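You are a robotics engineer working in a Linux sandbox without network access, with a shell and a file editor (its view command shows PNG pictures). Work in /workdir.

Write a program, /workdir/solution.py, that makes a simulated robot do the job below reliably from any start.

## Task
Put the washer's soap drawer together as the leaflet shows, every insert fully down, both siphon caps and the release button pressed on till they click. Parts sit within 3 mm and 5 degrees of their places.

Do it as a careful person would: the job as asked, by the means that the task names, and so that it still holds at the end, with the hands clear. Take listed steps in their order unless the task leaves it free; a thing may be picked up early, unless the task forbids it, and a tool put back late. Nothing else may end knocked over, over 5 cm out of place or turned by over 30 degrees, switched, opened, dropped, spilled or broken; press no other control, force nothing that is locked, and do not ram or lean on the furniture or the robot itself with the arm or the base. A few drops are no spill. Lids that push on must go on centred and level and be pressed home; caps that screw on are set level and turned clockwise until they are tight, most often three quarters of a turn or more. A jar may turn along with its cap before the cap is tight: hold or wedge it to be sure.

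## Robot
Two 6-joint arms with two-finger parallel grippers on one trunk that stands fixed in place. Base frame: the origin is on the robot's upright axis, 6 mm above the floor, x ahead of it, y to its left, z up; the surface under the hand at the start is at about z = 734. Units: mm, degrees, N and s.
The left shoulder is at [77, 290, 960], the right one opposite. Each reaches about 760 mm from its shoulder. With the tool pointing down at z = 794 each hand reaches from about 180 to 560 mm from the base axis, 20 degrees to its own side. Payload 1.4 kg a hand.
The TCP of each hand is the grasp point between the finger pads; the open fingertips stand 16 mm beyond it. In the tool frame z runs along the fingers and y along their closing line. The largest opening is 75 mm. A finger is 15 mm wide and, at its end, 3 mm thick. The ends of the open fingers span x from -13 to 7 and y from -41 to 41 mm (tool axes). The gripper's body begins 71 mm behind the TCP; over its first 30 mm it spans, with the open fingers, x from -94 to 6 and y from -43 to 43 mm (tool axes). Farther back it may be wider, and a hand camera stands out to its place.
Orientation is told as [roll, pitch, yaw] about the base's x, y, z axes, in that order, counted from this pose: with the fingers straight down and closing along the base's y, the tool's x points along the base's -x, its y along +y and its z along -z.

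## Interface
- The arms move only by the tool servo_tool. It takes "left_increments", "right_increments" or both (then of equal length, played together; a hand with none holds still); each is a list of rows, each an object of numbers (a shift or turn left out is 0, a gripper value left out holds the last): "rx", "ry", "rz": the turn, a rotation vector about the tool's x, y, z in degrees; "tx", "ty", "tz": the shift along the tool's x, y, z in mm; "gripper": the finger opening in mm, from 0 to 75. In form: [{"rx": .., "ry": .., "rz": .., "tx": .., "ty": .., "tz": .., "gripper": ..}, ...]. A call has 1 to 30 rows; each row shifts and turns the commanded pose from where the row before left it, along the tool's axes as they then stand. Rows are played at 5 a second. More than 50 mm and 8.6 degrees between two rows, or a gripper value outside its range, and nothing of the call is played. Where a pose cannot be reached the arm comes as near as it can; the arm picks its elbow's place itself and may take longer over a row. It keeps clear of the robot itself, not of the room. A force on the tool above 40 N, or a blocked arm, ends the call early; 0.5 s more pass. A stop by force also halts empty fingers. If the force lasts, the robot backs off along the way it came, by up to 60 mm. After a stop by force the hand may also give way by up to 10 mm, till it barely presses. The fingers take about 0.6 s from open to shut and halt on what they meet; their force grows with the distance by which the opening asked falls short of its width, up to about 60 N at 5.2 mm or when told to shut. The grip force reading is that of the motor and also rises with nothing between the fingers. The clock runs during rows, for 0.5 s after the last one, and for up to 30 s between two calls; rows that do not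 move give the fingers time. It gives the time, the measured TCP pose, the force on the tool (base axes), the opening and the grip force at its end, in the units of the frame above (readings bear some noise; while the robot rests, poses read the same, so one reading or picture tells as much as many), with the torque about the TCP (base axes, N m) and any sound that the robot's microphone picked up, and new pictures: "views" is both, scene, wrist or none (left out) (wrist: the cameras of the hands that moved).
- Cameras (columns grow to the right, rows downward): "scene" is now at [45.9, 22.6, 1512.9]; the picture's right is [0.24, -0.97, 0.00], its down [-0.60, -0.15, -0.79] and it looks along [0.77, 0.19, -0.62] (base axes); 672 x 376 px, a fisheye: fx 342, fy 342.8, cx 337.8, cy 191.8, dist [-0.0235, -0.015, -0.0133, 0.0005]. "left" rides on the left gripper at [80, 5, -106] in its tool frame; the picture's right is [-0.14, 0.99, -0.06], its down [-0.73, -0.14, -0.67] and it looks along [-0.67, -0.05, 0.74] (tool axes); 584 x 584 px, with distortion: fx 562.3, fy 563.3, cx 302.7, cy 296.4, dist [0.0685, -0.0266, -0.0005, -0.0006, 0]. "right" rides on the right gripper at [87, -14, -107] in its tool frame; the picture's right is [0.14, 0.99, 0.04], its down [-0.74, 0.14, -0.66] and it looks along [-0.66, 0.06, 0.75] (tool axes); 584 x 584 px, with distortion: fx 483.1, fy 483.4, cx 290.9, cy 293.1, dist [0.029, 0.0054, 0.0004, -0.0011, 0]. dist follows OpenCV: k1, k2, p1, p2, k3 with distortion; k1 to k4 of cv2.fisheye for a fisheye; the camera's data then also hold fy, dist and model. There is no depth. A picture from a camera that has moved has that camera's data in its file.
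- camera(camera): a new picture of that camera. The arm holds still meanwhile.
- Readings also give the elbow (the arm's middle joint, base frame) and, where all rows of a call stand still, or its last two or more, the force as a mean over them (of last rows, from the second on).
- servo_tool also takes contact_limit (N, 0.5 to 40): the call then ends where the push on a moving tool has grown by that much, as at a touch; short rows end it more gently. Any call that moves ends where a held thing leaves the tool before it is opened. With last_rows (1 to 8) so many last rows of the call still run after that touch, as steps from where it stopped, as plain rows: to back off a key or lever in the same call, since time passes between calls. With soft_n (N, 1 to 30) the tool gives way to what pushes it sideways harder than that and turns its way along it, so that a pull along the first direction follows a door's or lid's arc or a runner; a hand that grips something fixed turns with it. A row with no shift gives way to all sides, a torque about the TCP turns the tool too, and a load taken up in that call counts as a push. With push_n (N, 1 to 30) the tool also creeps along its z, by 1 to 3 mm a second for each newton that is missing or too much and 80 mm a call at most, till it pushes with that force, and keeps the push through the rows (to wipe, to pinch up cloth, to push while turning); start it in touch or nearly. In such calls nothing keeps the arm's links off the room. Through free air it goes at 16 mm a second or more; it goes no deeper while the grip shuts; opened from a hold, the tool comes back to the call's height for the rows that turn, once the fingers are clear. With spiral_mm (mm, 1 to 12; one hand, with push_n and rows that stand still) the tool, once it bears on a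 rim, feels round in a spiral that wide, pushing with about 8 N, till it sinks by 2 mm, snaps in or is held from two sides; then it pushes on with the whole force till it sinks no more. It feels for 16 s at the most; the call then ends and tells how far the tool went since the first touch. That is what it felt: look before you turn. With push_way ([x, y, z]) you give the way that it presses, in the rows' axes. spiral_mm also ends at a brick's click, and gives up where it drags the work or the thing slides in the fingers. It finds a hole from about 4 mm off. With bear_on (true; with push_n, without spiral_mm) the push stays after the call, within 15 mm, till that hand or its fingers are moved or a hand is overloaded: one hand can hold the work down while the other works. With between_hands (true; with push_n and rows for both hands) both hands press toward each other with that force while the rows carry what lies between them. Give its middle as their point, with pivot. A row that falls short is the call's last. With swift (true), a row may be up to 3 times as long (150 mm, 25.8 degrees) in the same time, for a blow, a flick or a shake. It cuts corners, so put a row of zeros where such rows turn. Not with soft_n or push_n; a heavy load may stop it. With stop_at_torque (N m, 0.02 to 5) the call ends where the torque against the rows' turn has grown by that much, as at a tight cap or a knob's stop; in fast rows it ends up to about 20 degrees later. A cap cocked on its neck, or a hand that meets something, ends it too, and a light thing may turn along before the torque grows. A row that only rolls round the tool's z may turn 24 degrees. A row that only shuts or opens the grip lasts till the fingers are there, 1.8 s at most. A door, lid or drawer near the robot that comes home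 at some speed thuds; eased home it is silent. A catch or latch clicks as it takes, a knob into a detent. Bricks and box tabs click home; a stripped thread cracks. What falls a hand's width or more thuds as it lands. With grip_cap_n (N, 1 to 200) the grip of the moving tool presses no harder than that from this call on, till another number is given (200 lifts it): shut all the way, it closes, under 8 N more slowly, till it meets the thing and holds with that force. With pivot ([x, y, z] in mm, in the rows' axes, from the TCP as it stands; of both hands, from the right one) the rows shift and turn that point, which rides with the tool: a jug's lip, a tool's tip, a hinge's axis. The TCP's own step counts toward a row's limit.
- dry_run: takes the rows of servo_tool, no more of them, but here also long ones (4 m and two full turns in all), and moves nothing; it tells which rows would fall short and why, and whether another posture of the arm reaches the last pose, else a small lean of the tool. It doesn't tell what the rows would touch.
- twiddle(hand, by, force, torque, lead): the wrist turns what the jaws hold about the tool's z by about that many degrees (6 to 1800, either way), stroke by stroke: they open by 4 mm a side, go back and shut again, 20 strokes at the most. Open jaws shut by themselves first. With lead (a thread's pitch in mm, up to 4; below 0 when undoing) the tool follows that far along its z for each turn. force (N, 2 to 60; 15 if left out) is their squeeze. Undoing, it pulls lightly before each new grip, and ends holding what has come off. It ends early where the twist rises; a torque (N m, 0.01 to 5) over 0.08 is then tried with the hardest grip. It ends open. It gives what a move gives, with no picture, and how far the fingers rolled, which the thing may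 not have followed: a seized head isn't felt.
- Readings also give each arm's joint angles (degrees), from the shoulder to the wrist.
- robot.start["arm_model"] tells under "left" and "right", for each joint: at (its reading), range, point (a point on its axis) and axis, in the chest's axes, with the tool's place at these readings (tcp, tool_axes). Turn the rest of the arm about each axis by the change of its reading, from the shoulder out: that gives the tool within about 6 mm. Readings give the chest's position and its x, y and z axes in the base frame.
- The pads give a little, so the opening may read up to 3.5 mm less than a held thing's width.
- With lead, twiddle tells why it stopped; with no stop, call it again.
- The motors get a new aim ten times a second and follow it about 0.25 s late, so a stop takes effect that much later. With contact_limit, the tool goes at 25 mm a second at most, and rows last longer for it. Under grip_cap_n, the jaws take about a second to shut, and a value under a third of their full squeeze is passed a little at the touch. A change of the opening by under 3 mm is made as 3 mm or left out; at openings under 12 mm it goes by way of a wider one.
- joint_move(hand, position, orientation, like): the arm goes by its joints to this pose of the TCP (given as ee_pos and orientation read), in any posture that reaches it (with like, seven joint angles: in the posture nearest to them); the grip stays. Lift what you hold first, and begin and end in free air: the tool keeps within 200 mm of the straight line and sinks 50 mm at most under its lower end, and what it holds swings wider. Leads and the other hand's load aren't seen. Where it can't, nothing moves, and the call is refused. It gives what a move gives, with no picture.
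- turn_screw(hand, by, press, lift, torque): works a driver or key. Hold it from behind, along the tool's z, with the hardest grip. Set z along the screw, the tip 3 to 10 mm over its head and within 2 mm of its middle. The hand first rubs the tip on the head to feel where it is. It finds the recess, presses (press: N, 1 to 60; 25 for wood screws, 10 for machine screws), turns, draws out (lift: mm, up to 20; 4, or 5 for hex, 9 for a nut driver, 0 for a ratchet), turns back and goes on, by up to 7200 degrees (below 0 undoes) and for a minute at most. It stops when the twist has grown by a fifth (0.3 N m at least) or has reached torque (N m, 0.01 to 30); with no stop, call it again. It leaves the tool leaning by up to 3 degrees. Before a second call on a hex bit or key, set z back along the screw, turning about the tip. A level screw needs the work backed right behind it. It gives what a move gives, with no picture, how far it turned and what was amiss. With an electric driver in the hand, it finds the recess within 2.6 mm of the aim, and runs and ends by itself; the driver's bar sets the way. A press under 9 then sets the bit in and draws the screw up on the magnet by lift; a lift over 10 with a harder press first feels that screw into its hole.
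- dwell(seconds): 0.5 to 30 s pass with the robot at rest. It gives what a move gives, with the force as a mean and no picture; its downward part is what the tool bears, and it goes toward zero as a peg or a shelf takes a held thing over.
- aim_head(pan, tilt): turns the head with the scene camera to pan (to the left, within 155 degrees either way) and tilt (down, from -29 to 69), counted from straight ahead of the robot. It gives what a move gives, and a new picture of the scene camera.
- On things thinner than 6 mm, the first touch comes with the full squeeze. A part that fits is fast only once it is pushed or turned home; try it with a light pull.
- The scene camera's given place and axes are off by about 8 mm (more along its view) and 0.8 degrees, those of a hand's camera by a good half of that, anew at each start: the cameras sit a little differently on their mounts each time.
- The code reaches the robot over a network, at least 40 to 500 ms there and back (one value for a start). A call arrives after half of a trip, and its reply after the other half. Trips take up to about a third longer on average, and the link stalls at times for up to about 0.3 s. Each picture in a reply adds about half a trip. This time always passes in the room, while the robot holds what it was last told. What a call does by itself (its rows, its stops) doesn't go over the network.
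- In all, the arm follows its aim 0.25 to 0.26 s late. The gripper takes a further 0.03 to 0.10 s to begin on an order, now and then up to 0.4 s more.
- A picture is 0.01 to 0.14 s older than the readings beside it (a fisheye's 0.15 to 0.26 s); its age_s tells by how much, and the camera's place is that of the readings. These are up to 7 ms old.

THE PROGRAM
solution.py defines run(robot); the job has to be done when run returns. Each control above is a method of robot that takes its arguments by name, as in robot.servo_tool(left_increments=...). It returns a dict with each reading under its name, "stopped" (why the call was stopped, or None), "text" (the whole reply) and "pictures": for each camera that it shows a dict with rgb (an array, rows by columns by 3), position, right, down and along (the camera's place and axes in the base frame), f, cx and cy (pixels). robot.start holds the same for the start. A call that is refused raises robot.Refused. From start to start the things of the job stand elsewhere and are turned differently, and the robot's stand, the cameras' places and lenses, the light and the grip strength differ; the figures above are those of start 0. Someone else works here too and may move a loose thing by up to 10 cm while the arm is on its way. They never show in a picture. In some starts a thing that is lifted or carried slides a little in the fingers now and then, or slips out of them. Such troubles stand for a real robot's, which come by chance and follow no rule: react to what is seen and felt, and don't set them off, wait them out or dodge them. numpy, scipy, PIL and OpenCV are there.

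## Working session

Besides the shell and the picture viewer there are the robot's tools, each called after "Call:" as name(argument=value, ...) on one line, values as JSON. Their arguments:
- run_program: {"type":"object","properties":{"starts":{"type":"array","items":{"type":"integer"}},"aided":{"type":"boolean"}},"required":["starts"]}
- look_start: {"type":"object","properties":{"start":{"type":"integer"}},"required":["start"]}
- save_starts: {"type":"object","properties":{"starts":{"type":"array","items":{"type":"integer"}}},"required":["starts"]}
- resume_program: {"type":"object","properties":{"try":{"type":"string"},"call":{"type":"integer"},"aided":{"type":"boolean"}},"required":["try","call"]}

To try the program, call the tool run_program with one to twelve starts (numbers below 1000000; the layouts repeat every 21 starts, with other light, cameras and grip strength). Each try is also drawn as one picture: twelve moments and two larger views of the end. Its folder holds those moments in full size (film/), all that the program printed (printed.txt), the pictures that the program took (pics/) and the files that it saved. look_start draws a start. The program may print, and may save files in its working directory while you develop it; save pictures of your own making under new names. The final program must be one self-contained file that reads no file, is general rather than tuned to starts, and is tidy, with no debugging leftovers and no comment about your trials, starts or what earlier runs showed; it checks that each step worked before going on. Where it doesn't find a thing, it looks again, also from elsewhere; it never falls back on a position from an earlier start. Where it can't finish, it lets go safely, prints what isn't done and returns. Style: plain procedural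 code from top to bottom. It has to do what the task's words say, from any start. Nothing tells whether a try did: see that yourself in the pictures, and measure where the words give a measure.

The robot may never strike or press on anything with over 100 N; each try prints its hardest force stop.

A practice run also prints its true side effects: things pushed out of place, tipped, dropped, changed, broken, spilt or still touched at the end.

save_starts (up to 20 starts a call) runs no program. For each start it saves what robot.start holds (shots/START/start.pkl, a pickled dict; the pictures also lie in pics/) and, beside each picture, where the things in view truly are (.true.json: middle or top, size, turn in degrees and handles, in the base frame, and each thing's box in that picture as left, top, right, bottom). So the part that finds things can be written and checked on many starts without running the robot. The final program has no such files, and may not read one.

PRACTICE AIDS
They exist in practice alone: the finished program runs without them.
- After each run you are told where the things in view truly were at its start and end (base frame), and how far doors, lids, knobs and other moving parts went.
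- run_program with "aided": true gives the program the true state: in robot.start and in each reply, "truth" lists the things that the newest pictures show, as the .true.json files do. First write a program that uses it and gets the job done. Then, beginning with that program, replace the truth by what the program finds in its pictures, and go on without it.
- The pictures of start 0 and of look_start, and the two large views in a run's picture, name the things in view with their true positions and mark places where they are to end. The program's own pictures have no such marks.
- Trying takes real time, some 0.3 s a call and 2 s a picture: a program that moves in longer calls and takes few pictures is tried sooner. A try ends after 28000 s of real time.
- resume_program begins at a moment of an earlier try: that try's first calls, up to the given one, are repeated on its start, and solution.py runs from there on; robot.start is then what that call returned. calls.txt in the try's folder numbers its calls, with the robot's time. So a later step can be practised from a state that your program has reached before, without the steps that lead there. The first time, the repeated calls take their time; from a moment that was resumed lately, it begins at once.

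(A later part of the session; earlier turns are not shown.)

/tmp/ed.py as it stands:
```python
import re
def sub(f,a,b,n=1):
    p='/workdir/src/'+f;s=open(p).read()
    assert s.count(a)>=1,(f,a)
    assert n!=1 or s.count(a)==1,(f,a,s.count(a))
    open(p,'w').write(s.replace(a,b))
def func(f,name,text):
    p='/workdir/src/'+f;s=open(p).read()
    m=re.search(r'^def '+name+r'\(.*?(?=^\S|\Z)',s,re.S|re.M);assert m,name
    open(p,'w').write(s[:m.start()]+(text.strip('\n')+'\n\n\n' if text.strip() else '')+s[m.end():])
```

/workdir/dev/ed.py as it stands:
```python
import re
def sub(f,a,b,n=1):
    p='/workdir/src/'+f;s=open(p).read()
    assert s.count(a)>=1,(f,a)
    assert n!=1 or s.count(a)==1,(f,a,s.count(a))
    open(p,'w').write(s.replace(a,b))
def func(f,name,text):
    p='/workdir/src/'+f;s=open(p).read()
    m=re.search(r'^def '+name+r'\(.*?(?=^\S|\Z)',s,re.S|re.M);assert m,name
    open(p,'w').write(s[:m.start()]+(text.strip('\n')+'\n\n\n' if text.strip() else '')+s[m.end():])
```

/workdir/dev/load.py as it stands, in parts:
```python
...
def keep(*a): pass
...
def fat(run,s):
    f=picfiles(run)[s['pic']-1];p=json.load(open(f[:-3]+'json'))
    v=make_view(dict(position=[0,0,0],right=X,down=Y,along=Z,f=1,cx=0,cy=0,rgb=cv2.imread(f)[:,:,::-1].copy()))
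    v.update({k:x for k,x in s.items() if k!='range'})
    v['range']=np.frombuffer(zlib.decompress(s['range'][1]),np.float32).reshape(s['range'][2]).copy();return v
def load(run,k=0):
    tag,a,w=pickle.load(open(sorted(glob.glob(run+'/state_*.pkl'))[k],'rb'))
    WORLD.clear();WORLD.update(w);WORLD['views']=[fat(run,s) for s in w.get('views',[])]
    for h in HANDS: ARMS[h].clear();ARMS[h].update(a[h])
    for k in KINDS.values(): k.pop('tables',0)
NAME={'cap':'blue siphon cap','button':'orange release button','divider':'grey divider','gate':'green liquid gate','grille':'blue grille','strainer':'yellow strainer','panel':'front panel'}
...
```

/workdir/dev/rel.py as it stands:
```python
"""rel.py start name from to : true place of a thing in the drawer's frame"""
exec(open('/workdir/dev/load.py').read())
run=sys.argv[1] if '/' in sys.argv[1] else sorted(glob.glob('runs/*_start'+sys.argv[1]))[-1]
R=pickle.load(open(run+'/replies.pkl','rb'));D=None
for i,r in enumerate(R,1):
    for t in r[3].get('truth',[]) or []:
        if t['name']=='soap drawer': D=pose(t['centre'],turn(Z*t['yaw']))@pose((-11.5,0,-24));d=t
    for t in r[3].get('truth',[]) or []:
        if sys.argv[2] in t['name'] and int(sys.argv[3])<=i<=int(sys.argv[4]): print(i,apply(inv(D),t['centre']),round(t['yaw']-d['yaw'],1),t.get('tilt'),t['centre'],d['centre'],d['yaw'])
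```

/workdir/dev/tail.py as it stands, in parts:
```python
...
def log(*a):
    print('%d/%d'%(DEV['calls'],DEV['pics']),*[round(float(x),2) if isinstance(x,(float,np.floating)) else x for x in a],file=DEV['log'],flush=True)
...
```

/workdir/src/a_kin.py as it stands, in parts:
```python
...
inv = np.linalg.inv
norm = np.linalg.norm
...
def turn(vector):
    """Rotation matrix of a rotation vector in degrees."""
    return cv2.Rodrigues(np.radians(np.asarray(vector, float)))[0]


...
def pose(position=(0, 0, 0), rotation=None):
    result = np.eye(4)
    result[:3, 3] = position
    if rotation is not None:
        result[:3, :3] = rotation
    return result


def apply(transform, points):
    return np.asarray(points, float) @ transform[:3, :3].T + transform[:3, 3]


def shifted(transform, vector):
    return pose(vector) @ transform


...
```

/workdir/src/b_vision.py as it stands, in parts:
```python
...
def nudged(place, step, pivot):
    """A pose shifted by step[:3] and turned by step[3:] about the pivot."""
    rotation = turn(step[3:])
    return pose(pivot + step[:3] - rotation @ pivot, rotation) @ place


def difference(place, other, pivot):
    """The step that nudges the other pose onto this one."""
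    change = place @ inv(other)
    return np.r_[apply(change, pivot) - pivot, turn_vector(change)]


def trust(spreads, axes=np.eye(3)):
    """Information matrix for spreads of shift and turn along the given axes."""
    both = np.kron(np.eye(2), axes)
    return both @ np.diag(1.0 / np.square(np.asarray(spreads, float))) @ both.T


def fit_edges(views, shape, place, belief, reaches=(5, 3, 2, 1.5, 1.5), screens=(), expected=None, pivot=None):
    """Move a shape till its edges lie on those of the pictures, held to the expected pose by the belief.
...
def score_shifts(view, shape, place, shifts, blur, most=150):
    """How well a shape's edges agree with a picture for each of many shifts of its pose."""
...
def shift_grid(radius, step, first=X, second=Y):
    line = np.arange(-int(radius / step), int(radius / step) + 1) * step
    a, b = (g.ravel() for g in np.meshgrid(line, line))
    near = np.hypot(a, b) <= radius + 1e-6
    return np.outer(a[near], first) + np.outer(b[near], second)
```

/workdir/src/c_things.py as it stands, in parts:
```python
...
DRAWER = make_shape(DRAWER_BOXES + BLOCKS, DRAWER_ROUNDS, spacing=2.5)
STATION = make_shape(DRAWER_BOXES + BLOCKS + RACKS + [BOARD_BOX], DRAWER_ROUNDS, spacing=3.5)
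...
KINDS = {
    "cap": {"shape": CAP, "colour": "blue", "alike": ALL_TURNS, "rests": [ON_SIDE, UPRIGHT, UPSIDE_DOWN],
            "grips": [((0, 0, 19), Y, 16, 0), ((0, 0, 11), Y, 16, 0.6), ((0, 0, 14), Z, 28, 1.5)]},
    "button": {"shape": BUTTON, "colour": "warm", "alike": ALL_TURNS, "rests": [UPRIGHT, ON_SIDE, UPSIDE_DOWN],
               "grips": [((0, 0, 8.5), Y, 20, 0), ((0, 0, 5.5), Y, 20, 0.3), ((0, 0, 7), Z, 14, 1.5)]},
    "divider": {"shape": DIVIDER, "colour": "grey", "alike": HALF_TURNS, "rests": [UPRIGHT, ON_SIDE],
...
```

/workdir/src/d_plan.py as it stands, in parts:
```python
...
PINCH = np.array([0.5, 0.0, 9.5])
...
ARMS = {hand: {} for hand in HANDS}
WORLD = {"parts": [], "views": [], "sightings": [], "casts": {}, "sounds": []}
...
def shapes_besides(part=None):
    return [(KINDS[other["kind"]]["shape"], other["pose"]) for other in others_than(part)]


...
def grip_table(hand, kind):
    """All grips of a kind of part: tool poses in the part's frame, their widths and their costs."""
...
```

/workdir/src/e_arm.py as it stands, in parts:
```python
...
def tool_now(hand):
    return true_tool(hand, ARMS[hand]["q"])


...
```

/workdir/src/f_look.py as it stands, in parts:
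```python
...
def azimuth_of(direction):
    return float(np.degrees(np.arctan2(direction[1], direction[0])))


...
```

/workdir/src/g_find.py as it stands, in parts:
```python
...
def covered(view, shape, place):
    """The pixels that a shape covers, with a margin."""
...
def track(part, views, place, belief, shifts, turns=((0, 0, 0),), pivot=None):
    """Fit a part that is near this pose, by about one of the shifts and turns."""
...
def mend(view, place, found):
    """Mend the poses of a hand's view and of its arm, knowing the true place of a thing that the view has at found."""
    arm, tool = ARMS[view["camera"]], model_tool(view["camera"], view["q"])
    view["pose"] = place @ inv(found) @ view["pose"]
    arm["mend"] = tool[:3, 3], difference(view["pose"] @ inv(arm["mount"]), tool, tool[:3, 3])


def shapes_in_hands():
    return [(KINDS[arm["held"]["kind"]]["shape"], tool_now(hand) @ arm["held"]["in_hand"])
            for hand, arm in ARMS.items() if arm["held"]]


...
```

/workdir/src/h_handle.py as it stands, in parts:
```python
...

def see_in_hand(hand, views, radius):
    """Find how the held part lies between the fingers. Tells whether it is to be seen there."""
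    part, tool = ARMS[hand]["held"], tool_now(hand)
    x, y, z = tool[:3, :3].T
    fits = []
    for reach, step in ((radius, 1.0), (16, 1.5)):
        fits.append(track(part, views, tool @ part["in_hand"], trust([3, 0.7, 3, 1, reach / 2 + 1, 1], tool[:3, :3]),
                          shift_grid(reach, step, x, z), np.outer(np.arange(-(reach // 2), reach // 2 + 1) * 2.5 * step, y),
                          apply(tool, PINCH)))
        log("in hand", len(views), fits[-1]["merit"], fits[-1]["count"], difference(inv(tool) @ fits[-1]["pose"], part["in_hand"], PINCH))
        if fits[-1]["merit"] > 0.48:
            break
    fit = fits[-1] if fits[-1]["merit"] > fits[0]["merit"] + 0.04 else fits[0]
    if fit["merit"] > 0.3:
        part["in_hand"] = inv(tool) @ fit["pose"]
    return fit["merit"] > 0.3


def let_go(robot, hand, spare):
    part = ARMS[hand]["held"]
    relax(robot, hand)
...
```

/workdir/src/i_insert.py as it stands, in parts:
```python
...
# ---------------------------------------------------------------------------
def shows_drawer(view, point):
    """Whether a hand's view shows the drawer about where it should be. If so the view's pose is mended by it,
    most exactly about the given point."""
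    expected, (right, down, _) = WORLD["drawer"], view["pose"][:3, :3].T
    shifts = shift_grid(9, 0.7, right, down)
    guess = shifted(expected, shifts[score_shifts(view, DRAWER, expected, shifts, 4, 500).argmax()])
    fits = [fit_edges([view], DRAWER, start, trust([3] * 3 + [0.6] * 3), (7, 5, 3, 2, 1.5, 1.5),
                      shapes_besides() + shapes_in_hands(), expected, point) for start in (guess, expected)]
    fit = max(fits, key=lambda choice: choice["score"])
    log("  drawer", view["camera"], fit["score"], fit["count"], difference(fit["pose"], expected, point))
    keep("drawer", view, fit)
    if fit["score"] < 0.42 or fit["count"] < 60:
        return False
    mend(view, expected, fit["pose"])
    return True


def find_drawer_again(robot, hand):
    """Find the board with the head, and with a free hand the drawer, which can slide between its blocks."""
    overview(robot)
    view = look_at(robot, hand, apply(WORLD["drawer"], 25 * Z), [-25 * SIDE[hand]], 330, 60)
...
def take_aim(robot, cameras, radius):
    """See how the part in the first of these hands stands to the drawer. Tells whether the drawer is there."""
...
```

View /tmp/m.png

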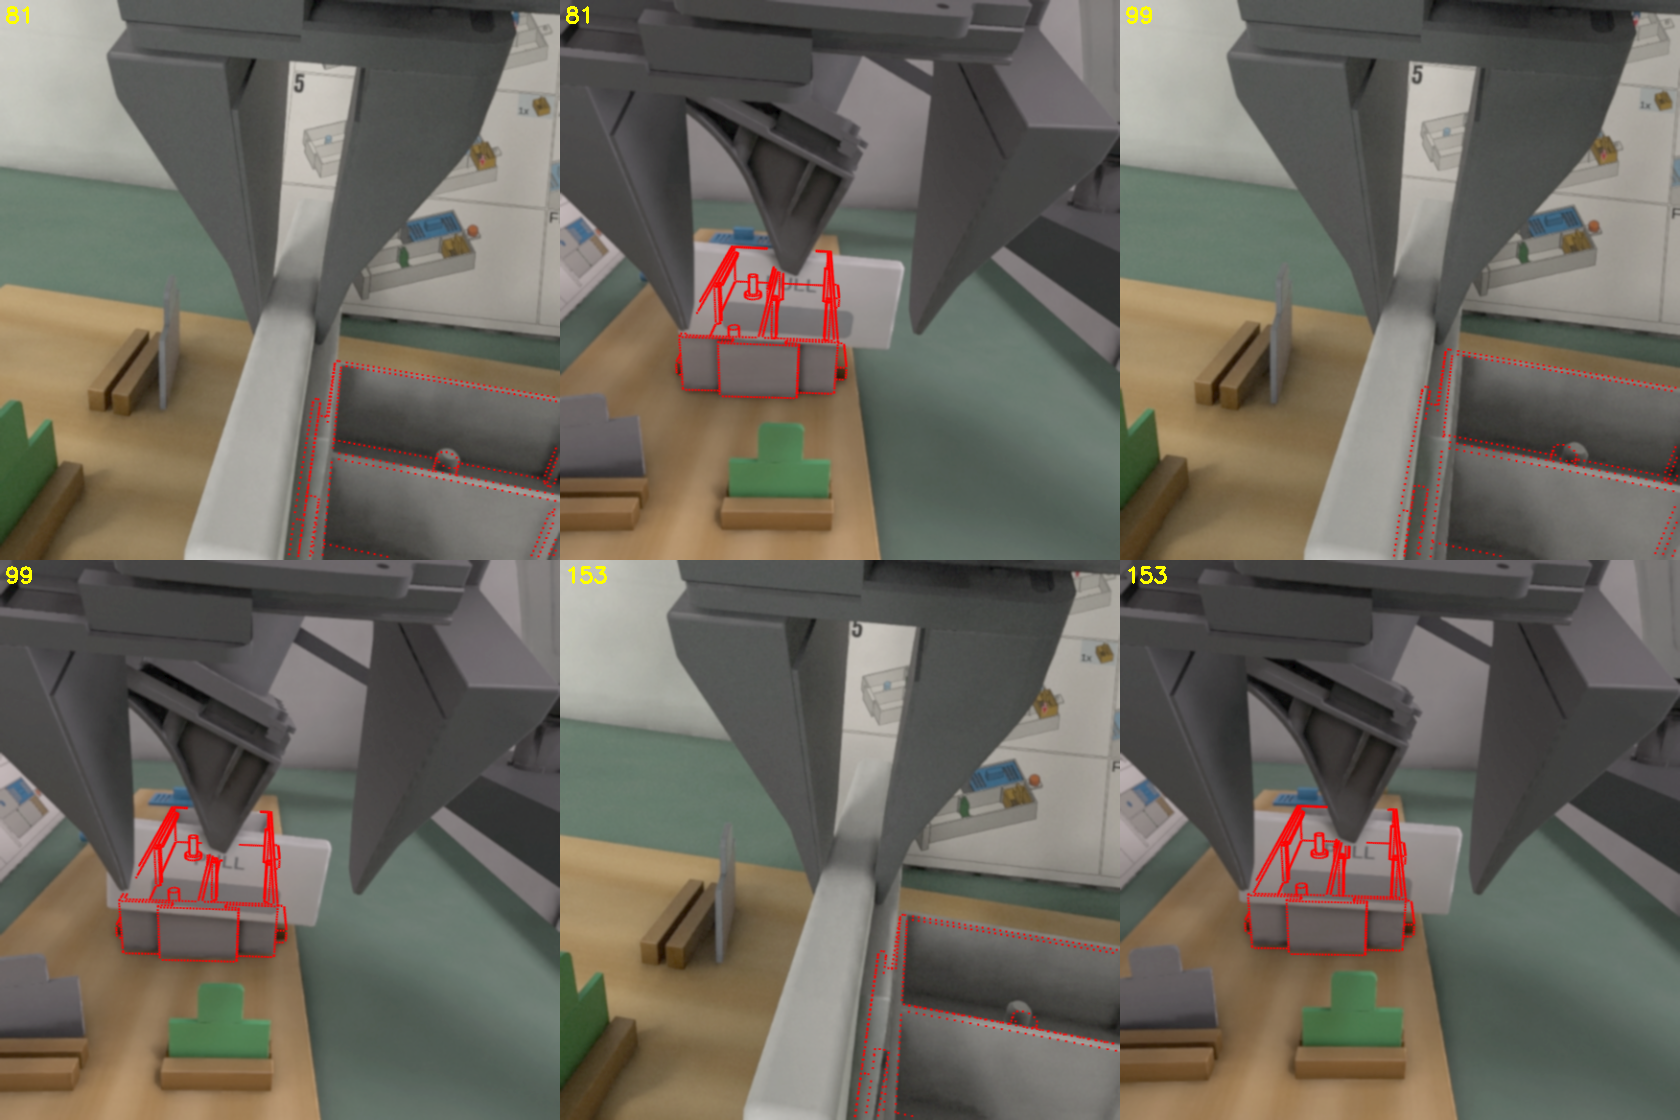

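```bash
cd /workdir && cp -r src /tmp/src_bak4 && cat dev/v.py | head -40 && cat > dev/aim.py <<'EOF'
"""aim.py run... : replays take_aim on kept views and compares with the truth"""
exec(open('/workdir/dev/load.py').read())
VERB=int(os.environ.get('V',0));ONLY=os.environ.get('K')
if os.environ.get('X'): exec(open(os.environ['X']).read())
ALL={}
for run in sys.argv[1:]:
    K=pickle.load(open(run+'/kept.pkl','rb'));R=pickle.load(open(run+'/replies.pkl','rb'))
    states=sorted(int(f[-8:-4]) for f in glob.glob(run+'/state_*.pkl'));cur=None;E={}
    for call in sorted({k[1] for k in K if k[0]=='drawer'}):
        ds=[k for k in K if k[1]==call and k[0]=='drawer'];ts=[k for k in K if k[1]==call and k[0]=='track']
        if not ts or len(ts[0][8])==1: continue
        t=ts[0];kind=t[2];hand=ds[0][2]['camera']
        if ONLY and kind not in ONLY: continue
        s=max(i for i,c in enumerate(states) if c<=call)
        if s!=cur:
            cur=s;load(run,s)
            v0=t[3][0]
            if v0['camera']!=hand: cur=None;continue
            ih=inv(v0['pose']@inv(ARMS[hand]['mount']))@t[5]
            G,W,_=grip_table(hand,kind);g=int(np.argmin([norm(difference(ih,inv(x),PINCH)) for x in G]))
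            part=[p for p in WORLD['parts'] if p['kind']==kind and not p.get('done')][0]
            part.update(pose=None,in_hand=ih,grip=g,width=W[g]);ARMS[hand]['held']=part
        views={d[2]['camera']:fat(run,d[2]) for d in ds}
        for h,v in views.items(): ARMS[h].update(q=v['q'],gap=v['gap'])
        def hand_view(robot,h): return dict(views[h],pose=tool_now(h)@ARMS[h]['mount'])
        radius=7 if len(t[7])>100 else 3
        try: ok=take_aim(None,list(views),radius)
        except Trouble as e: ok=str(e)
        T=[x for r in R[call-len(views):call] for x in r[3].get('truth',[]) or []]
        d=[x for x in T if x['name']=='soap drawer'];ps=[x for x in T if x['name']==NAME[kind]]
        if not d or not ps: continue
        D=pose(d[0]['centre'],turn(Z*d[0]['yaw']))@pose((-11.5,0,-24))
        est=inv(WORLD['drawer'])@tool_now(hand)@part['in_hand'];c=apply(est,KINDS[kind]['shape']['middle'])
        p=min(ps,key=lambda p:norm(apply(inv(D),p['centre'])-c))
        e=np.r_[c-apply(inv(D),p['centre']),(azimuth_of(est[:3,0])-p['yaw']+d[0]['yaw']+45)%90-45]
        if VERB or ok is not True: print(run,call,kind,ok,radius,'ERR',e)
        E.setdefault((kind,hand),[]).append(e);ALL.setdefault(kind,[]).append(e)
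    for k,e in E.items(): print(run,k,len(e),'mean',np.mean(e,0),'sd',np.std(e,0),'max',np.abs(e).max(0))
for k,e in ALL.items(): print('ALL',k,len(e),'mean',np.mean(e,0).round(2).tolist(),'sd',np.std(e,0).round(2).tolist())
EOF
time python dev/aim.py runs/018_start{0,1,7,8}
```

```text
import sys,os,time;sys.path.insert(0,'/workdir/dev')
from lib import *
for f in sorted(glob.glob('/workdir/src/*.py')): exec(compile(open(f).read(),f,'exec'))
def draw(view,items,scale=1,crop=None,flip=True):
    im=bright(np.clip(view['rgb'],0,255));im=cv2.resize(im,None,fx=scale,fy=scale,interpolation=cv2.INTER_CUBIC)
    allp=[]
    for k,(shape,place) in enumerate(items):
        own,_=outline(shape,apply(inv(place),view['pose'][:3,3]));P=apply(place,own);px=project(view,P);ok=in_sight(view,P)
        px=(px+.5)*scale-.5;allp.append(px)
        for p in px[ok]: cv2.circle(im,tuple((p*16).round().astype(int)),14 if scale>1 else 8,[(255,0,0),(0,255,0),(255,255,0),(255,0,255),(0,255,255)][k%5],-1,cv2.LINE_AA,4)
    if crop:
        c=np.clip((allp[0].min(0)+allp[0].max(0))/2-crop/2,0,np.array(im.shape[1::-1])-crop).astype(int);im=im[c[1]:c[1]+crop,c[0]:c[0]+crop]
    return np.ascontiguousarray(im[::-1,::-1] if flip and not view['fisheye'] else im)
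def rectify(view,T,o,u,v,w,h,s=5,grid=10):
    a,b=np.meshgrid(np.arange(w*s)/s,np.arange(h*s)/s)
    uv=project(view,apply(T,np.array(o)+a[...,None]*u+b[...,None]*v)).astype(np.float32)
    im=cv2.remap(view['raw'] if 'raw' in view else view['rgb'],uv,None,cv2.INTER_CUBIC).astype(float)
    im=np.clip((im-np.percentile(im,1))*255/(np.percentile(im,99.7)-np.percentile(im,1)),0,255).astype(np.uint8)
    im[::grid*s,::s]=(255,0,0);im[::s,::grid*s]=(255,0,0)
    return im
runs/018_start0 ('panel', 'left') 24 mean [-0.7 -0.7 -0.7  0.3] sd [0.8 0.5 0.3 0.2] max [1.7 1.7 1.1 0.8]
runs/018_start0 ('divider', 'left') 7 mean [ 0.2  1.  -0.6  0.6] sd [0.5 0.4 0.2 0.4] max [0.9 1.5 1.  1. ]
runs/018_start0 ('grille', 'right') 12 mean [ 0.2  0.2 -0.3  0.1] sd [0.2 0.5 0.3 0.2] max [0.5 1.  0.7 0.6]
runs/018_start0 ('gate', 'left') 114 mean [ 1.4  0.1  0.5 -2.7] sd [0.4 0.5 0.5 0.5] max [2.3 1.2 1.6 3.3]
runs/018_start1 ('panel', 'left') 28 mean [ 0.5 -0.3  0.8  0. ] sd [0.7 0.5 0.4 0.3] max [1.9 1.2 1.5 0.7]
runs/018_start1 ('divider', 'left') 6 mean [ 0.2  0.2 -0.2  0. ] sd [0.2 0.6 0.3 0.2] max [0.6 1.  0.6 0.4]
runs/018_start1 ('grille', 'right') 12 mean [-0.1 -0.2  0.3  0. ] sd [0.4 0.4 0.2 0.1] max [0.7 1.  0.6 0.1]
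runs/018_start1 ('gate', 'left') 125 mean [ 1.4 -0.4  1.4 -3.2] sd [0.4 0.5 0.7 0.3] max [2.2 1.5 2.9 3.9]
runs/018_start1 ('strainer', 'right') 9 mean [-0.4 -0.1 -0.9 -0.1] sd [0.3 0.4 0.4 0.4] max [1.1 0.6 1.4 0.9]
runs/018_start7 1650 strainer the strainer is not to be seen in the hand 3 ERR [-0.3 -0.  -0.8 -0.3]
runs/018_start7 1705 strainer the strainer is not to be seen in the hand 3 ERR [-0.4  0.  -0.7 -0.2]
runs/018_start7 ('panel', 'right') 33 mean [ 7.4 -1.6 -2.   1.2] sd [5.2 1.2 2.6 0.7] max [17.2  5.2  7.1  2.4]
runs/018_start7 ('panel', 'left') 20 mean [ 2.1 -0.6  0.1  0.1] sd [3.6 0.6 0.4 0.6] max [7.6 1.7 1.  1.7]
runs/018_start7 ('divider', 'right') 9 mean [ 0.8  0.  -0.7  0.4] sd [1.1 0.5 0.5 0.4] max [2.9 1.1 1.7 1.2]
runs/018_start7 ('grille', 'right') 9 mean [-0.6  0.2  0.1  0.3] sd [0.3 0.4 0.2 0.2] max [1.  1.  0.4 0.8]
runs/018_start7 ('gate', 'right') 36 mean [-1.3 -0.2  1.2  3.4] sd [0.3 0.3 0.5 0.3] max [1.8 0.8 2.  4.1]
runs/018_start7 ('gate', 'left') 8 mean [-0.4  0.4 -1.4 -0.5] sd [0.6 0.6 1.1 1.3] max [1.5 1.2 2.7 2.6]
runs/018_start7 ('strainer', 'right') 13 mean [-0.2  0.5 -0.6 -0.1] sd [0.3 0.3 0.4 0.2] max [0.6 0.8 1.3 0.5]
runs/018_start8 ('panel', 'right') 41 mean [ 2.3 -0.1 -0.3 -0.2] sd [2.5 0.9 1.5 0.6] max [7.6 1.8 6.3 1.1]
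runs/018_start8 ('panel', 'left') 30 mean [-5.6 -1.2 -3.5 -0.3] sd [7.9 1.7 2.6 0.7] max [18.3  4.5  7.5  1.5]
ALL panel 176 mean [1.2, -0.74, -0.98, 0.17] sd [5.89, 1.16, 2.24, 0.77]
ALL divider 22 mean [0.46, 0.38, -0.51, 0.34] sd [0.82, 0.66, 0.41, 0.4]
ALL grille 33 mean [-0.12, 0.04, 0.04, 0.11] sd [0.44, 0.49, 0.33, 0.21]
ALL gate 283 mean [1.04, -0.12, 0.94, -2.06] sd [1.02, 0.54, 0.84, 2.17]
ALL strainer 22 mean [-0.29, 0.22, -0.7, -0.09] sd [0.33, 0.44, 0.42, 0.3]
real	9m25.337s
user	9m18.636s
sys	0m5.430s
```

```bash
cd /workdir && python - <<'EOF'
s=open('dev/aim.py').read()
s=s.replace("        if ONLY and kind not in ONLY: continue\n","        if ONLY and kind not in ONLY or len(E.get((kind,hand),[]))>=(20 if kind=='panel' else 8): continue\n")
open('dev/aim.py','w').write(s)
exec(open('dev/ed.py').read())
func('h_handle.py','see_in_hand','''
def see_in_hand(hand, views, radius):
    """Find how the held part has slid and turned between the fingers' pads. Tells whether it is to be seen there."""
    part, tool = ARMS[hand]["held"], tool_now(hand)
    x, y, z = tool[:3, :3].T
    planned = inv(grip_table(hand, part["kind"])[0][part["grip"]])
    expected = tool @ nudged(planned, difference(part["in_hand"], planned, PINCH) * (1, 0, 1, 0, 1, 0), PINCH)
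    fits = []
    for reach, step in ((radius, 1.0), (16, 1.5)):
        fits.append(track(part, views, expected, trust([reach / 3, 0.1, reach / 3, 0.1, reach / 3, 0.05], tool[:3, :3]),
                          shift_grid(reach, step, x, z), np.outer(np.arange(-(reach // 2), reach // 2 + 1) * 2.5 * step, y),
                          apply(tool, PINCH)))
        log("in hand", len(views), fits[-1]["merit"], fits[-1]["count"], difference(inv(tool) @ fits[-1]["pose"], planned, PINCH))
        if fits[-1]["merit"] > 0.48:
            break
    fit = fits[-1] if fits[-1]["merit"] > fits[0]["merit"] + 0.04 else fits[0]
    if fit["merit"] > 0.3:
        part["in_hand"] = inv(tool) @ fit["pose"]
    return fit["merit"] > 0.3
''')
func('i_insert.py','shows_drawer','''
def shows_drawer(view, point):
    """Whether a hand's view shows the drawer about where it should be. If so the view's pose is mended by it,
    most exactly about the given point."""
    hidden = np.any([view["range"] < 0] + [covered(view, *held) for held in shapes_in_hands()], 0)
    bare, expected = dict(view, range=view["range"] * ~hidden), WORLD["drawer"]
    shifts = shift_grid(9, 0.7, *view["pose"][:3, :2].T)
    scores = score_shifts(bare, STATION, expected, shifts, 4, 700)
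    guess = shifted(expected, shifts[np.argmax(scores * (1 - 0.02 * norm(shifts, axis=1)))])
    fits = [fit_edges([bare], STATION, start, trust([P[0]] * 3 + [P[1]] * 3), (7, 5, 3, 2), shapes_besides(), expected, point)
            for start in (guess, expected)]
    fit = max(fits, key=lambda choice: choice["score"] - 0.01 * norm(difference(choice["pose"], expected, point)[:3]))
    fit = fit_edges([bare], DRAWER, fit["pose"], trust(P[2:], expected[:3, :3]), (2, 1.5, 1.5), shapes_besides(), pivot=point)
    log("  drawer", view["camera"], fit["score"], fit["count"], difference(fit["pose"], expected, point))
    keep("drawer", view, fit)
    if fit["score"] < 0.42 or fit["count"] < 50:
        return False
    mend(view, expected, fit["pose"])
    return True
''')
EOF
echo "P=[1,0.2,0.4,0.2,0.1,0.05,0.05,0.1]" > /tmp/p1.py; echo "P=[0.4,0.1,0.2,0.1,0.05,0.02,0.02,0.05]" > /tmp/p2.py
export OMP_NUM_THREADS=1; (X=/tmp/p1.py python dev/aim.py runs/018_start{0,1,7,8} > /tmp/o1.txt 2>&1 &  X=/tmp/p2.py python dev/aim.py runs/018_start{0,1,7,8} > /tmp/o2.txt 2>&1; wait); cat /tmp/o1.txt /tmp/o2.txt
```

```text
runs/018_start0 ('panel', 'left') 20 mean [ 0.8 -1.5 -0.3  0.2] sd [0.3 0.5 0.3 0.2] max [1.5 2.3 0.6 0.7]
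runs/018_start0 ('divider', 'left') 7 mean [ 0.4  0.2 -0.2  0.6] sd [0.4 0.4 0.2 0.4] max [1.  0.8 0.6 1. ]
runs/018_start0 ('grille', 'right') 8 mean [ 0.2 -0.1 -0.2  0.1] sd [0.2 0.5 0.3 0.2] max [0.6 0.8 0.6 0.6]
runs/018_start0 ('gate', 'left') 8 mean [ 0.7 -0.1  0.2  0. ] sd [0.2 0.5 0.2 0.3] max [0.9 0.8 0.4 0.6]
runs/018_start1 ('panel', 'left') 20 mean [ 0.1 -0.5  0.8  0.2] sd [0.4 0.5 0.4 0.3] max [0.8 1.4 1.5 0.6]
runs/018_start1 ('divider', 'left') 6 mean [ 0.1  0.1 -0.  -0.2] sd [0.2 0.6 0.3 0.2] max [0.5 1.1 0.4 0.6]
runs/018_start1 ('grille', 'right') 8 mean [ 0.3 -0.4  0.4 -0. ] sd [0.3 0.4 0.2 0. ] max [0.7 0.9 0.8 0.1]
runs/018_start1 ('gate', 'left') 8 mean [ 0.2 -0.1  0.4  0.1] sd [0.3 0.5 0.3 0.2] max [0.6 0.7 0.9 0.5]
runs/018_start1 ('strainer', 'right') 8 mean [-0.5 -0.2 -0.9 -0.1] sd [0.4 0.4 0.3 0.4] max [1.2 0.7 1.4 0.7]
runs/018_start7 1650 strainer the strainer is not to be seen in the hand 3 ERR [-0.4 -0.  -0.9 -0. ]
runs/018_start7 ('panel', 'right') 20 mean [ 0.1 -1.6  0.4  0.2] sd [0.4 0.5 0.4 0.3] max [1.1 2.4 1.2 0.7]
runs/018_start7 ('panel', 'left') 20 mean [ 3.  -0.7  0.1  0.2] sd [3.4 0.7 0.2 0.2] max [7.6 2.3 0.5 0.5]
runs/018_start7 ('divider', 'right') 8 mean [ 0.7 -0.3 -0.7  0.2] sd [1.2 0.4 0.5 0.4] max [2.9 1.3 1.7 0.7]
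runs/018_start7 ('grille', 'right') 8 mean [-0.4  0.1  0.2  0.2] sd [0.3 0.5 0.2 0.2] max [0.7 0.8 0.5 0.6]
runs/018_start7 ('gate', 'right') 8 mean [-0.1 -0.2 -0.2  0.1] sd [0.3 0.2 0.3 0.3] max [0.5 0.5 0.6 0.6]
runs/018_start7 ('gate', 'left') 8 mean [-0.2  0.4 -0.4 -0. ] sd [0.4 0.2 0.3 0.3] max [0.8 0.8 0.7 0.6]
runs/018_start7 ('strainer', 'right') 8 mean [-0.2  0.5 -0.7  0.2] sd [0.3 0.2 0.4 0.2] max [0.6 0.7 1.3 0.5]
runs/018_start8 ('panel', 'right') 20 mean [-0.3 -1.5  0.2  0.3] sd [0.4 0.4 1.  0.4] max [1.1 2.5 2.9 0.9]
runs/018_start8 ('panel', 'left') 20 mean [ 1.9  0.2 -1.  -0.3] sd [3.7 1.5 0.8 0.4] max [7.4 4.4 3.1 1. ]
ALL panel 120 mean [0.94, -0.92, 0.03, 0.14] sd [2.39, 1.02, 0.85, 0.37]
ALL divider 21 mean [0.43, 0.02, -0.32, 0.21] sd [0.81, 0.53, 0.48, 0.46]
ALL grille 24 mean [0.02, -0.13, 0.15, 0.11] sd [0.39, 0.49, 0.35, 0.21]
ALL gate 32 mean [0.16, -0.02, -0.01, 0.05] sd [0.46, 0.43, 0.4, 0.27]
ALL strainer 16 mean [-0.32, 0.11, -0.79, 0.04] sd [0.37, 0.46, 0.39, 0.34]
runs/018_start0 ('panel', 'left') 20 mean [ 0.8 -1.4 -0.3  0.3] sd [0.3 0.5 0.3 0.2] max [1.5 2.3 0.6 0.7]
runs/018_start0 ('divider', 'left') 7 mean [ 0.3  0.2 -0.2  0.5] sd [0.4 0.4 0.2 0.4] max [0.9 0.7 0.6 1. ]
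runs/018_start0 ('grille', 'right') 8 mean [ 0.2 -0.1 -0.2  0.1] sd [0.2 0.5 0.3 0.2] max [0.6 0.9 0.7 0.6]
runs/018_start0 ('gate', 'left') 8 mean [ 0.8 -0.1  0.2  0. ] sd [0.2 0.5 0.2 0.3] max [1.1 0.8 0.4 0.7]
runs/018_start1 ('panel', 'left') 20 mean [ 0.1 -0.5  0.7  0.2] sd [0.4 0.4 0.4 0.3] max [0.8 1.2 1.4 0.6]
runs/018_start1 ('divider', 'left') 6 mean [ 0.   0.2  0.  -0.2] sd [0.3 0.6 0.3 0.2] max [0.6 1.  0.4 0.5]
runs/018_start1 ('grille', 'right') 8 mean [ 0.3 -0.4  0.5 -0. ] sd [0.3 0.4 0.2 0. ] max [0.8 0.9 0.8 0.1]
runs/018_start1 ('gate', 'left') 8 mean [ 0.3 -0.2  0.4  0.1] sd [0.3 0.5 0.3 0.2] max [0.8 0.7 0.9 0.5]
runs/018_start1 ('strainer', 'right') 8 mean [-0.4 -0.3 -0.9 -0.1] sd [0.3 0.4 0.3 0.4] max [1.1 0.7 1.3 0.7]
runs/018_start7 1650 strainer the strainer is not to be seen in the hand 3 ERR [-0.4 -0.1 -0.7  0. ]
runs/018_start7 ('panel', 'right') 20 mean [ 0.1 -1.5  0.4  0.2] sd [0.5 0.5 0.4 0.3] max [1.1 2.4 1.  0.7]
runs/018_start7 ('panel', 'left') 20 mean [ 3.1 -0.7  0.1  0.2] sd [3.3 0.7 0.3 0.2] max [7.6 2.4 0.6 0.5]
runs/018_start7 ('divider', 'right') 8 mean [ 0.8 -0.3 -0.6  0.1] sd [1.4 0.5 0.6 0.3] max [3.5 1.4 1.8 0.7]
runs/018_start7 ('grille', 'right') 8 mean [ 0.2  0.6 -0.2  0.3] sd [1.5 2.2 1.  0.3] max [4.1 6.3 2.8 0.8]
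runs/018_start7 ('gate', 'right') 8 mean [-0.1 -0.3 -0.2  0.1] sd [0.2 0.2 0.5 0.3] max [0.4 0.7 0.7 0.6]
runs/018_start7 ('gate', 'left') 8 mean [-0.2  0.5 -0.2  0. ] sd [0.4 0.3 0.5 0.3] max [0.8 1.  0.8 0.6]
runs/018_start7 ('strainer', 'right') 8 mean [-0.1  0.5 -0.7  0.2] sd [0.3 0.3 0.4 0.2] max [0.5 0.7 1.5 0.6]
runs/018_start8 ('panel', 'right') 20 mean [-0.4 -1.5  0.1  0.3] sd [0.4 0.6 0.9 0.4] max [1.2 2.4 2.6 1. ]
runs/018_start8 ('panel', 'left') 20 mean [ 3.1  0.  -0.5 -0.1] sd [3.  1.7 0.4 0.5] max [7.9 5.1 1.7 1. ]
ALL panel 120 mean [1.14, -0.93, 0.09, 0.17] sd [2.32, 1.05, 0.64, 0.35]
ALL divider 21 mean [0.4, 0.01, -0.3, 0.18] sd [0.94, 0.54, 0.51, 0.44]
ALL grille 24 mean [0.23, 0.05, 0.0, 0.13] sd [0.88, 1.38, 0.68, 0.25]
ALL gate 32 mean [0.18, -0.02, 0.04, 0.07] sd [0.47, 0.49, 0.45, 0.28]
ALL strainer 16 mean [-0.29, 0.1, -0.79, 0.06] sd [0.36, 0.5, 0.37, 0.34]
```

```bash
cd /workdir && export OMP_NUM_THREADS=1; (V=1 K=panel X=/tmp/p1.py python dev/aim.py runs/018_start7 > /tmp/o1.txt 2>&1 &  V=1 K=panel X=/tmp/p1.py python dev/aim.py runs/018_start8 > /tmp/o2.txt 2>&1; wait); sed -n 81,135p /tmp/o1.txt; grep PLAN runs/018_start{7,8}/log.txt | head -20 | cut -c1-160; grep ERR /tmp/o2.txt | tail -20
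```

```text
  drawer left 0.64 678 [ 1.6 -0.3  1.6 -0.2 -0.   0. ]
  drawer right 0.7 836 [ 0.5  0.7 -0.1 -0.2 -0.1 -0.1]
in hand 2 0.36 646 [ 0.8  0.1 -1.8 -0.   0.7  0. ]
in hand 2 0.36 646 [ 0.8  0.1 -1.8 -0.   0.7  0. ]
runs/018_start7 305 panel True 7 ERR [ 7.  -1.9  0.2  0.5]
  drawer left 0.6 545 [ 0.1 -0.2  0.2 -0.1 -0.1  0. ]
  drawer right 0.7 785 [-0.2  0.7  0.1 -0.1  0.   0.1]
in hand 2 0.38 619 [ 0.2  0.  -1.1 -0.1  0.7 -0. ]
in hand 2 0.38 620 [ 0.3  0.  -1.1 -0.1  0.7 -0. ]
runs/018_start7 310 panel True 3 ERR [ 7.6 -0.8  0.2  0.2]
  drawer left 0.62 620 [-0.1  0.1 -0.  -0.   0.1 -0.1]
  drawer right 0.7 862 [-0.2  0.5 -0.6 -0.1  0.  -0. ]
in hand 2 0.38 608 [-0.4  0.  -1.1 -0.1  0.7 -0. ]
in hand 2 0.38 608 [-0.4  0.  -1.1 -0.1  0.7 -0. ]
runs/018_start7 323 panel True 7 ERR [ 7.2 -0.6  0.4 -0.1]
  drawer left 0.59 547 [0.1 0.3 0.1 0.1 0.  0. ]
  drawer right 0.7 804 [-0.2  0.3  0.2 -0.  -0.   0. ]
in hand 2 0.38 621 [-0.2 -0.  -0.9 -0.1  0.6 -0. ]
in hand 2 0.38 621 [-0.2 -0.  -0.9 -0.1  0.6 -0. ]
runs/018_start7 328 panel True 3 ERR [ 7.3 -0.4 -0.3 -0. ]
  drawer left 0.56 619 [-0.1  0.5  0.1 -0.1  0.  -0. ]
  drawer right 0.64 860 [ 1.1 -2.4  0.5  0.3  0.1 -0.2]
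in hand 2 0.39 640 [-1.1  0.2 -1.4 -0.   0.7  0. ]
in hand 2 0.39 640 [-1.1  0.2 -1.4  0.   0.7  0. ]
runs/018_start7 339 panel True 7 ERR [7.1 0.2 0.4 0.2]
  drawer left 0.56 560 [ 0.1 -0.9  0.2  0.1 -0.1  0.1]
  drawer right 0.64 795 [-0.  -0.   0.3  0.2  0.1  0.1]
in hand 2 0.39 632 [-0.4 -0.  -1.1 -0.1  0.6 -0. ]
in hand 2 0.39 632 [-0.4 -0.  -1.1 -0.1  0.6 -0. ]
runs/018_start7 343 panel True 3 ERR [ 6.9 -0.8  0.3  0.5]
  drawer left 0.61 622 [-0.2 -0.4 -0.3 -0.  -0.  -0.1]
  drawer right 0.68 784 [-1.3  2.3  0.5 -0.3 -0.2  0.3]
in hand 2 0.38 629 [ 1.3  0.1 -1.9 -0.   0.5  0. ]
in hand 2 0.37 631 [-0.2  0.  -1.2 -0.1  0.5 -0. ]
runs/018_start7 359 panel True 7 ERR [ 7.1 -2.3  0.5 -0.1]
  drawer left 0.58 550 [ 0.3  0.1  0.4  0.  -0.1  0.1]
  drawer right 0.68 750 [ 0.1  0.6  0.2 -0.1  0.  -0. ]
in hand 2 0.38 621 [ 0.1  0.  -1.  -0.1  0.6 -0. ]
in hand 2 0.37 646 [ 1.6  0.2 -1.6  0.   0.5  0. ]
runs/018_start7 363 panel True 3 ERR [ 6.9 -1.   0.1  0.3]
  drawer left 0.62 696 [ 1.7  0.1  1.2 -0.3 -0.1  0.2]
  drawer right 0.68 839 [ 0.1  1.5  0.  -0.2 -0.1  0. ]
in hand 2 0.55 654 [-0.7  0.   0.9  0.  -0.5  0. ]
runs/018_start7 492 panel True 7 ERR [ 0.4 -1.6  0.2 -0. ]
  drawer left 0.6 552 [-0.5 -1.4  0.4 -0.1 -0.1 -0.2]
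  drawer right 0.69 794 [ 0.1  0.4 -0.  -0.1 -0.  -0. ]
in hand 2 0.57 630 [-0.6 -0.1  1.4 -0.  -0.2 -0. ]
runs/018_start7 498 panel True 3 ERR [ 0.4 -1.   0.4 -0.2]
  drawer left 0.6 541 [-1.6 -0.5 -1.4  0.2  0.2 -0.1]
  drawer right 0.69 774 [0.1 0.  0.  0.  0.  0. ]
in hand 2 0.57 601 [-1.3 -0.1  1.9 -0.1 -0.2 -0. ]
runs/018_start7 505 panel True 3 ERR [ 0.3 -1.   0.3  0.3]
  drawer left 0.56 527 [-0.7 -1.2  0.2 -0.   0.1 -0. ]
  drawer right 0.69 748 [-0.2 -0.7  0.   0.1 -0.1  0.1]
in hand 2 0.55 599 [-1.4 -0.1  2.  -0.1 -0.1 -0. ]
runs/018_start7/log.txt:31/14 PLAN front panel panel left 9.5 False 23.0 [0, 0] [451.8 178.  751.5] [314.9  -4.9 741.6]
runs/018_start7/log.txt:65/17 PLAN front panel panel right 3.5 True 23.0 [-20, -20] [317.2  -4.7 740.6] [484.3 -21.2 754.4]
runs/018_start7/log.txt:287/70 PLAN front panel panel left 3.98 True 23.0 [-25, -25] [332.9  20.7 735.2] [484.3 -21.2 754.4]
runs/018_start7/log.txt:384/89 PLAN front panel panel right 3.61 True 23.0 [-20, -20] [ 286.5 -137.6  741.3] [484.3 -21.2 754.4]
runs/018_start7/log.txt:477/108 PLAN front panel panel left 3.98 True 23.0 [-25, -25] [301.9  10.3 739.6] [484.3 -21.2 754.4]
runs/018_start7/log.txt:595/136 PLAN divider divider right 4.98 True 29.0 [-45, -45] [573.8  56.7 753.9] [ 507.8 -140.   757.3]
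runs/018_start7/log.txt:705/158 PLAN grille grille right 0.74 True 38.0 [-10, -10] [ 538.5 -426.8  754. ] [ 505.  -196.   793.8]
runs/018_start7/log.txt:795/180 PLAN liquid gate gate right 2.63 True 29.0 [-30, -30] [464.2  81.9 754.1] [ 450.6 -112.2  757.3]
runs/018_start7/log.txt:1087/255 PLAN liquid gate gate left 46.81 False 75.0 [0, 0] [340.8 144.6 744.1] [349.5 163.  743.1]
runs/018_start7/log.txt:1115/258 PLAN liquid gate gate right 23.84 False 50.0 [-40, 50] [346.3 161.7 744.1] [ 330.  -140.   741.6]
runs/018_start7/log.txt:1149/261 PLAN liquid gate gate left 24.69 False 50.0 [-40, 50] [ 332.2 -146.6  743.5] [320.    0.  741.6]
runs/018_start7/log.txt:1182/264 PLAN liquid gate gate left 24.75 False 50.0 [-40, 50] [313.3  -6.9 744. ] [320.    0.  741.6]
runs/018_start7/log.txt:1216/267 PLAN liquid gate gate left 24.73 False 50.0 [-40, 50] [316.9  -8.5 744. ] [320.    0.  741.6]
runs/018_start7/log.txt:1251/270 PLAN liquid gate gate left 24.88 False 50.0 [-40, 50] [316.9  -6.4 743.9] [320.    0.  741.6]
runs/018_start7/log.txt:1284/273 PLAN liquid gate gate left 24.93 False 50.0 [-40, 50] [316.4  -7.4 743.9] [320.    0.  741.6]
runs/018_start7/log.txt:1317/276 PLAN liquid gate gate left 24.85 False 50.0 [-40, 50] [314.1  -7.7 743.9] [320.    0.  741.6]
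runs/018_start7/log.txt:1352/279 PLAN liquid gate gate left 24.86 False 50.0 [-40, 50] [312.9  -7.  743.9] [320.    0.  741.6]
runs/018_start7/log.txt:1385/282 PLAN liquid gate gate left 24.99 False 50.0 [-40, 50] [314.9  -7.2 743.8] [320.    0.  741.6]
runs/018_start7/log.txt:1420/285 PLAN liquid gate gate left 24.84 False 50.0 [-40, 50] [314.7  -8.2 744. ] [320.    0.  741.6]
runs/018_start7/log.txt:1450/288 PLAN liquid gate gate left 24.51 False 50.0 [-40, 50] [313.6  -6.3 744.2] [320.    0.  741.6]
runs/018_start8 342 panel True 7 ERR [ 7.2 -4.4 -0.3 -0.5]
runs/018_start8 347 panel True 3 ERR [ 7.4 -1.2 -0.6 -0.9]
runs/018_start8 361 panel True 7 ERR [ 6.3  2.8 -0.2  0. ]
runs/018_start8 367 panel True 3 ERR [ 6.4  2.1  0.1 -0.6]
runs/018_start8 383 panel True 7 ERR [ 6.4  2.1 -0.1 -0.8]
runs/018_start8 389 panel True 3 ERR [ 6.2 -0.1 -0.8 -0. ]
runs/018_start8 398 panel True 7 ERR [ 5.3 -0.4 -0.8 -0.7]
runs/018_start8 403 panel True 3 ERR [ 5.1  0.  -1.1 -0.4]
runs/018_start8 526 panel True 7 ERR [-0.   1.1 -0.1 -0.4]
runs/018_start8 532 panel True 3 ERR [-1.2  1.2 -1.1 -0.2]
runs/018_start8 537 panel True 3 ERR [-1.   1.1 -0.8 -0.2]
runs/018_start8 544 panel True 3 ERR [ 0.2  1.7 -1.2 -1. ]
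runs/018_start8 552 panel True 3 ERR [ 0.8 -0.3 -0.8  0.7]
runs/018_start8 559 panel True 3 ERR [-0.3 -0.4 -1.4  0.2]
runs/018_start8 567 panel True 3 ERR [-0.3  0.1 -1.5 -0. ]
runs/018_start8 573 panel True 3 ERR [-1.7  0.3 -3.1 -0.4]
runs/018_start8 583 panel True 7 ERR [-1.3  0.3 -0.9 -0.1]
runs/018_start8 587 panel True 3 ERR [-2.  -0.7 -1.7 -0.2]
runs/018_start8 597 panel True 3 ERR [-2.4 -1.3 -1.7 -0.2]
runs/018_start8 603 panel True 3 ERR [-3.5 -0.5 -3.  -0.5]
```

```bash
cd /workdir && awk -F/ '$1>=255 && $1<=305' runs/018_start7/log.txt | grep -vE "drawer (left|right)|land|push" | cut -c1-170; echo; awk -F/ '$1>=290 && $1<=345' runs/018_start8/log.txt | grep -vE "drawer (left|right)|land|push" | cut -c1-170; python dev/rel.py 7 panel 255 305 | awk 'NR%3==0'
```

```text
256/68 lined up [ 0.3 -0.4  0.   2.3 -0.4  0. ] [-3.7  3.1 20.3  1.4 -0.6 -0. ]
261/68 lift [-6.1 -4.9 -2.9]
262/68 TROUBLE the front panel does not go in
265/69   registered 0.53 227 [ 0.3 -3.6 -1.   0.4 -0.3 -0.5]
265/69 in hand 1 0.36 139 [ 4.5  0.5  5.6 -0.8  3.3  0.5]
265/69 in hand 1 0.31 138 [-0.3  0.5  1.1 -1.  -0.8  0.6]
281/69 down [ 4.7  8.5 12.5 -0.9 -0.5  0.8] [-3.8 -4.3  7.2]
285/69 checkpoint front panel
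287/70   registered 0.35 124 [ 2.5 -0.1  0.5 -0.   0.   0.2]
287/70    spot panel [330.   10.  741.6] [0] 0.67 0.67
287/70 inspect panel 0.67 [-14.1  -5.7  -6.4  -0.5  -0.3 179. ]
287/70 PLAN front panel panel left 3.98 True 23.0 [-25, -25] [332.9  20.7 735.2] [484.3 -21.2 754.4]
290/71   registered 0.59 8 [-0.9  0.   0.1 -0.  -0.  -0. ]
290/71 take panel 0.49 302 [-6.9  0.1  4.5 -0.6 -0.3 -0.2]
298/71 gripped 13.4 [-1.4  2.   1.3 -0.2  0.8  0.2]
300/71 lift [-0.6  0.2 -4.2]
305/73 in hand 2 0.41 644 [-0.4  0.5 -3.9 -0.9  1.2  0.3]
305/73 in hand 2 0.41 644 [-0.4  0.4 -3.9 -0.9  1.1  0.4]

291/80 lined up [ 0.2  0.5  0.  -0.6 -0.5 -0.2] [-0.8  1.7  7.1  0.1  1.   0.2]
296/80 lift [ 0.8  0.  -3.3]
301/82 in hand 2 0.55 482 [ 0.4  0.   0.7  0.5 -0.5 -0.2]
302/82 lined up [-0.1  0.6  0.   0.4 -0.7 -0.1] [-0.3  1.4  4.5 -0.3 -0.1  0.1]
304/84 in hand 2 0.54 474 [-0.  -0.  -0.1 -0.2 -0.1  0.1]
306/84 lined up [ 0.4 -0.1  0.   0.6 -0.3 -0.2] [-0.7  0.5  3.1  0.  -0.4  0.2]
311/84 lift [ 0.1  0.  -3.6]
312/84 TROUBLE the front panel does not go in
315/85   registered 0.53 15 [ 1.8  0.4  2.3 -0.  -0.1  0. ]
315/85 in hand 1 0.75 158 [ 2.2 -1.  -9.1 -3.7  3.   1.1]
319/85 down [-1.6 -4.4  4.6 -0.6  0.7 -0.2] [-3.1 -5.5  2.7]
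323/85 checkpoint front panel
325/86   registered 0.0 0 [0. 0. 0. 0. 0. 0.]
325/86    spot panel [330.  145.  736.6] [0] 0.57 0.57
325/86 inspect panel 0.57 [  10.9  -18.    -0.1    0.1   -0.2 -180. ]
325/86 PLAN front panel panel left 6.18 True 23.0 [-35, -35] [330.7 147.  736.5] [519.  -72.8 749.4]
328/87   registered 0.0 0 [0. 0. 0. 0. 0. 0.]
328/87 take panel 0.57 230 [ 2.2 -5.3  3.9  0.  -0.1 -0.3]
335/87 gripped 13.4 [-0.8  0.5 -1.8 -0.6  0.3 -0.2]
337/87 lift [-0.1 -0.3 -3.6]
342/89 in hand 2 0.44 670 [ 0.6  0.2  3.7 -0.8  0.8  0.6]
342/89 in hand 2 0.38 677 [ 5.   0.2  0.4 -0.8  0.7  0.7]
345/89 lined up [ 0.3  1.6  0.  -0.2 -0.4  0.1] [ 0.9 -1.  -4.1 -0.8  0.4 -0.1]
257 [-136.2  -11.2   96. ] -1.0 11 [476.0, 4.0, 850.0] [482.0, -144.0, 778.0] -92.0
260 [-135.1  -15.1   73. ] -1.0 11 [472.0, 3.0, 827.0] [482.0, -144.0, 778.0] -92.0
263 [-134.   -16.1   91. ] -1.0 12 [471.0, 2.0, 845.0] [482.0, -144.0, 778.0] -92.0
266 [-141.  -159.4   22. ] 47.0 7 [328.0, 14.0, 776.0] [482.0, -144.0, 778.0] -92.0
269 [-142.1 -158.5   22. ] 47.0 7 [329.0, 15.0, 776.0] [482.0, -144.0, 778.0] -92.0
272 [-144.1 -157.5   22. ] 47.0 7 [330.0, 17.0, 776.0] [482.0, -144.0, 778.0] -92.0
275 [-145.2 -155.6   22. ] 47.0 7 [332.0, 18.0, 776.0] [482.0, -144.0, 778.0] -92.0
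278 [-146.2 -154.6   22. ] 47.0 7 [333.0, 19.0, 776.0] [482.0, -144.0, 778.0] -92.0
281 [-147.2 -153.6   22. ] 47.0 7 [334.0, 20.0, 776.0] [482.0, -144.0, 778.0] -92.0
284 [-144.4 -149.5   21. ] 47.0 0 [338.0, 17.0, 775.0] [482.0, -144.0, 778.0] -92.0
287 [-144.4 -149.5   21. ] 47.0 0 [338.0, 17.0, 775.0] [482.0, -144.0, 778.0] -92.0
290 [-144.4 -149.5   21. ] 47.0 0 [338.0, 17.0, 775.0] [482.0, -144.0, 778.0] -92.0
293 [-144.4 -149.5   21. ] 47.0 1 [338.0, 17.0, 775.0] [482.0, -144.0, 778.0] -92.0
296 [-144.4 -149.5   21. ] 47.0 0 [338.0, 17.0, 775.0] [482.0, -144.0, 778.0] -92.0
299 [-145.3 -151.6   21. ] 47.0 1 [336.0, 18.0, 775.0] [482.0, -144.0, 778.0] -92.0
302 [-131.7  -24.    91. ] 179.0 3 [463.0, 0.0, 845.0] [482.0, -144.0, 778.0] -92.0
305 [-130.8  -23.    91. ] 179.0 3 [464.0, -1.0, 845.0] [482.0, -144.0, 778.0] -92.0
```

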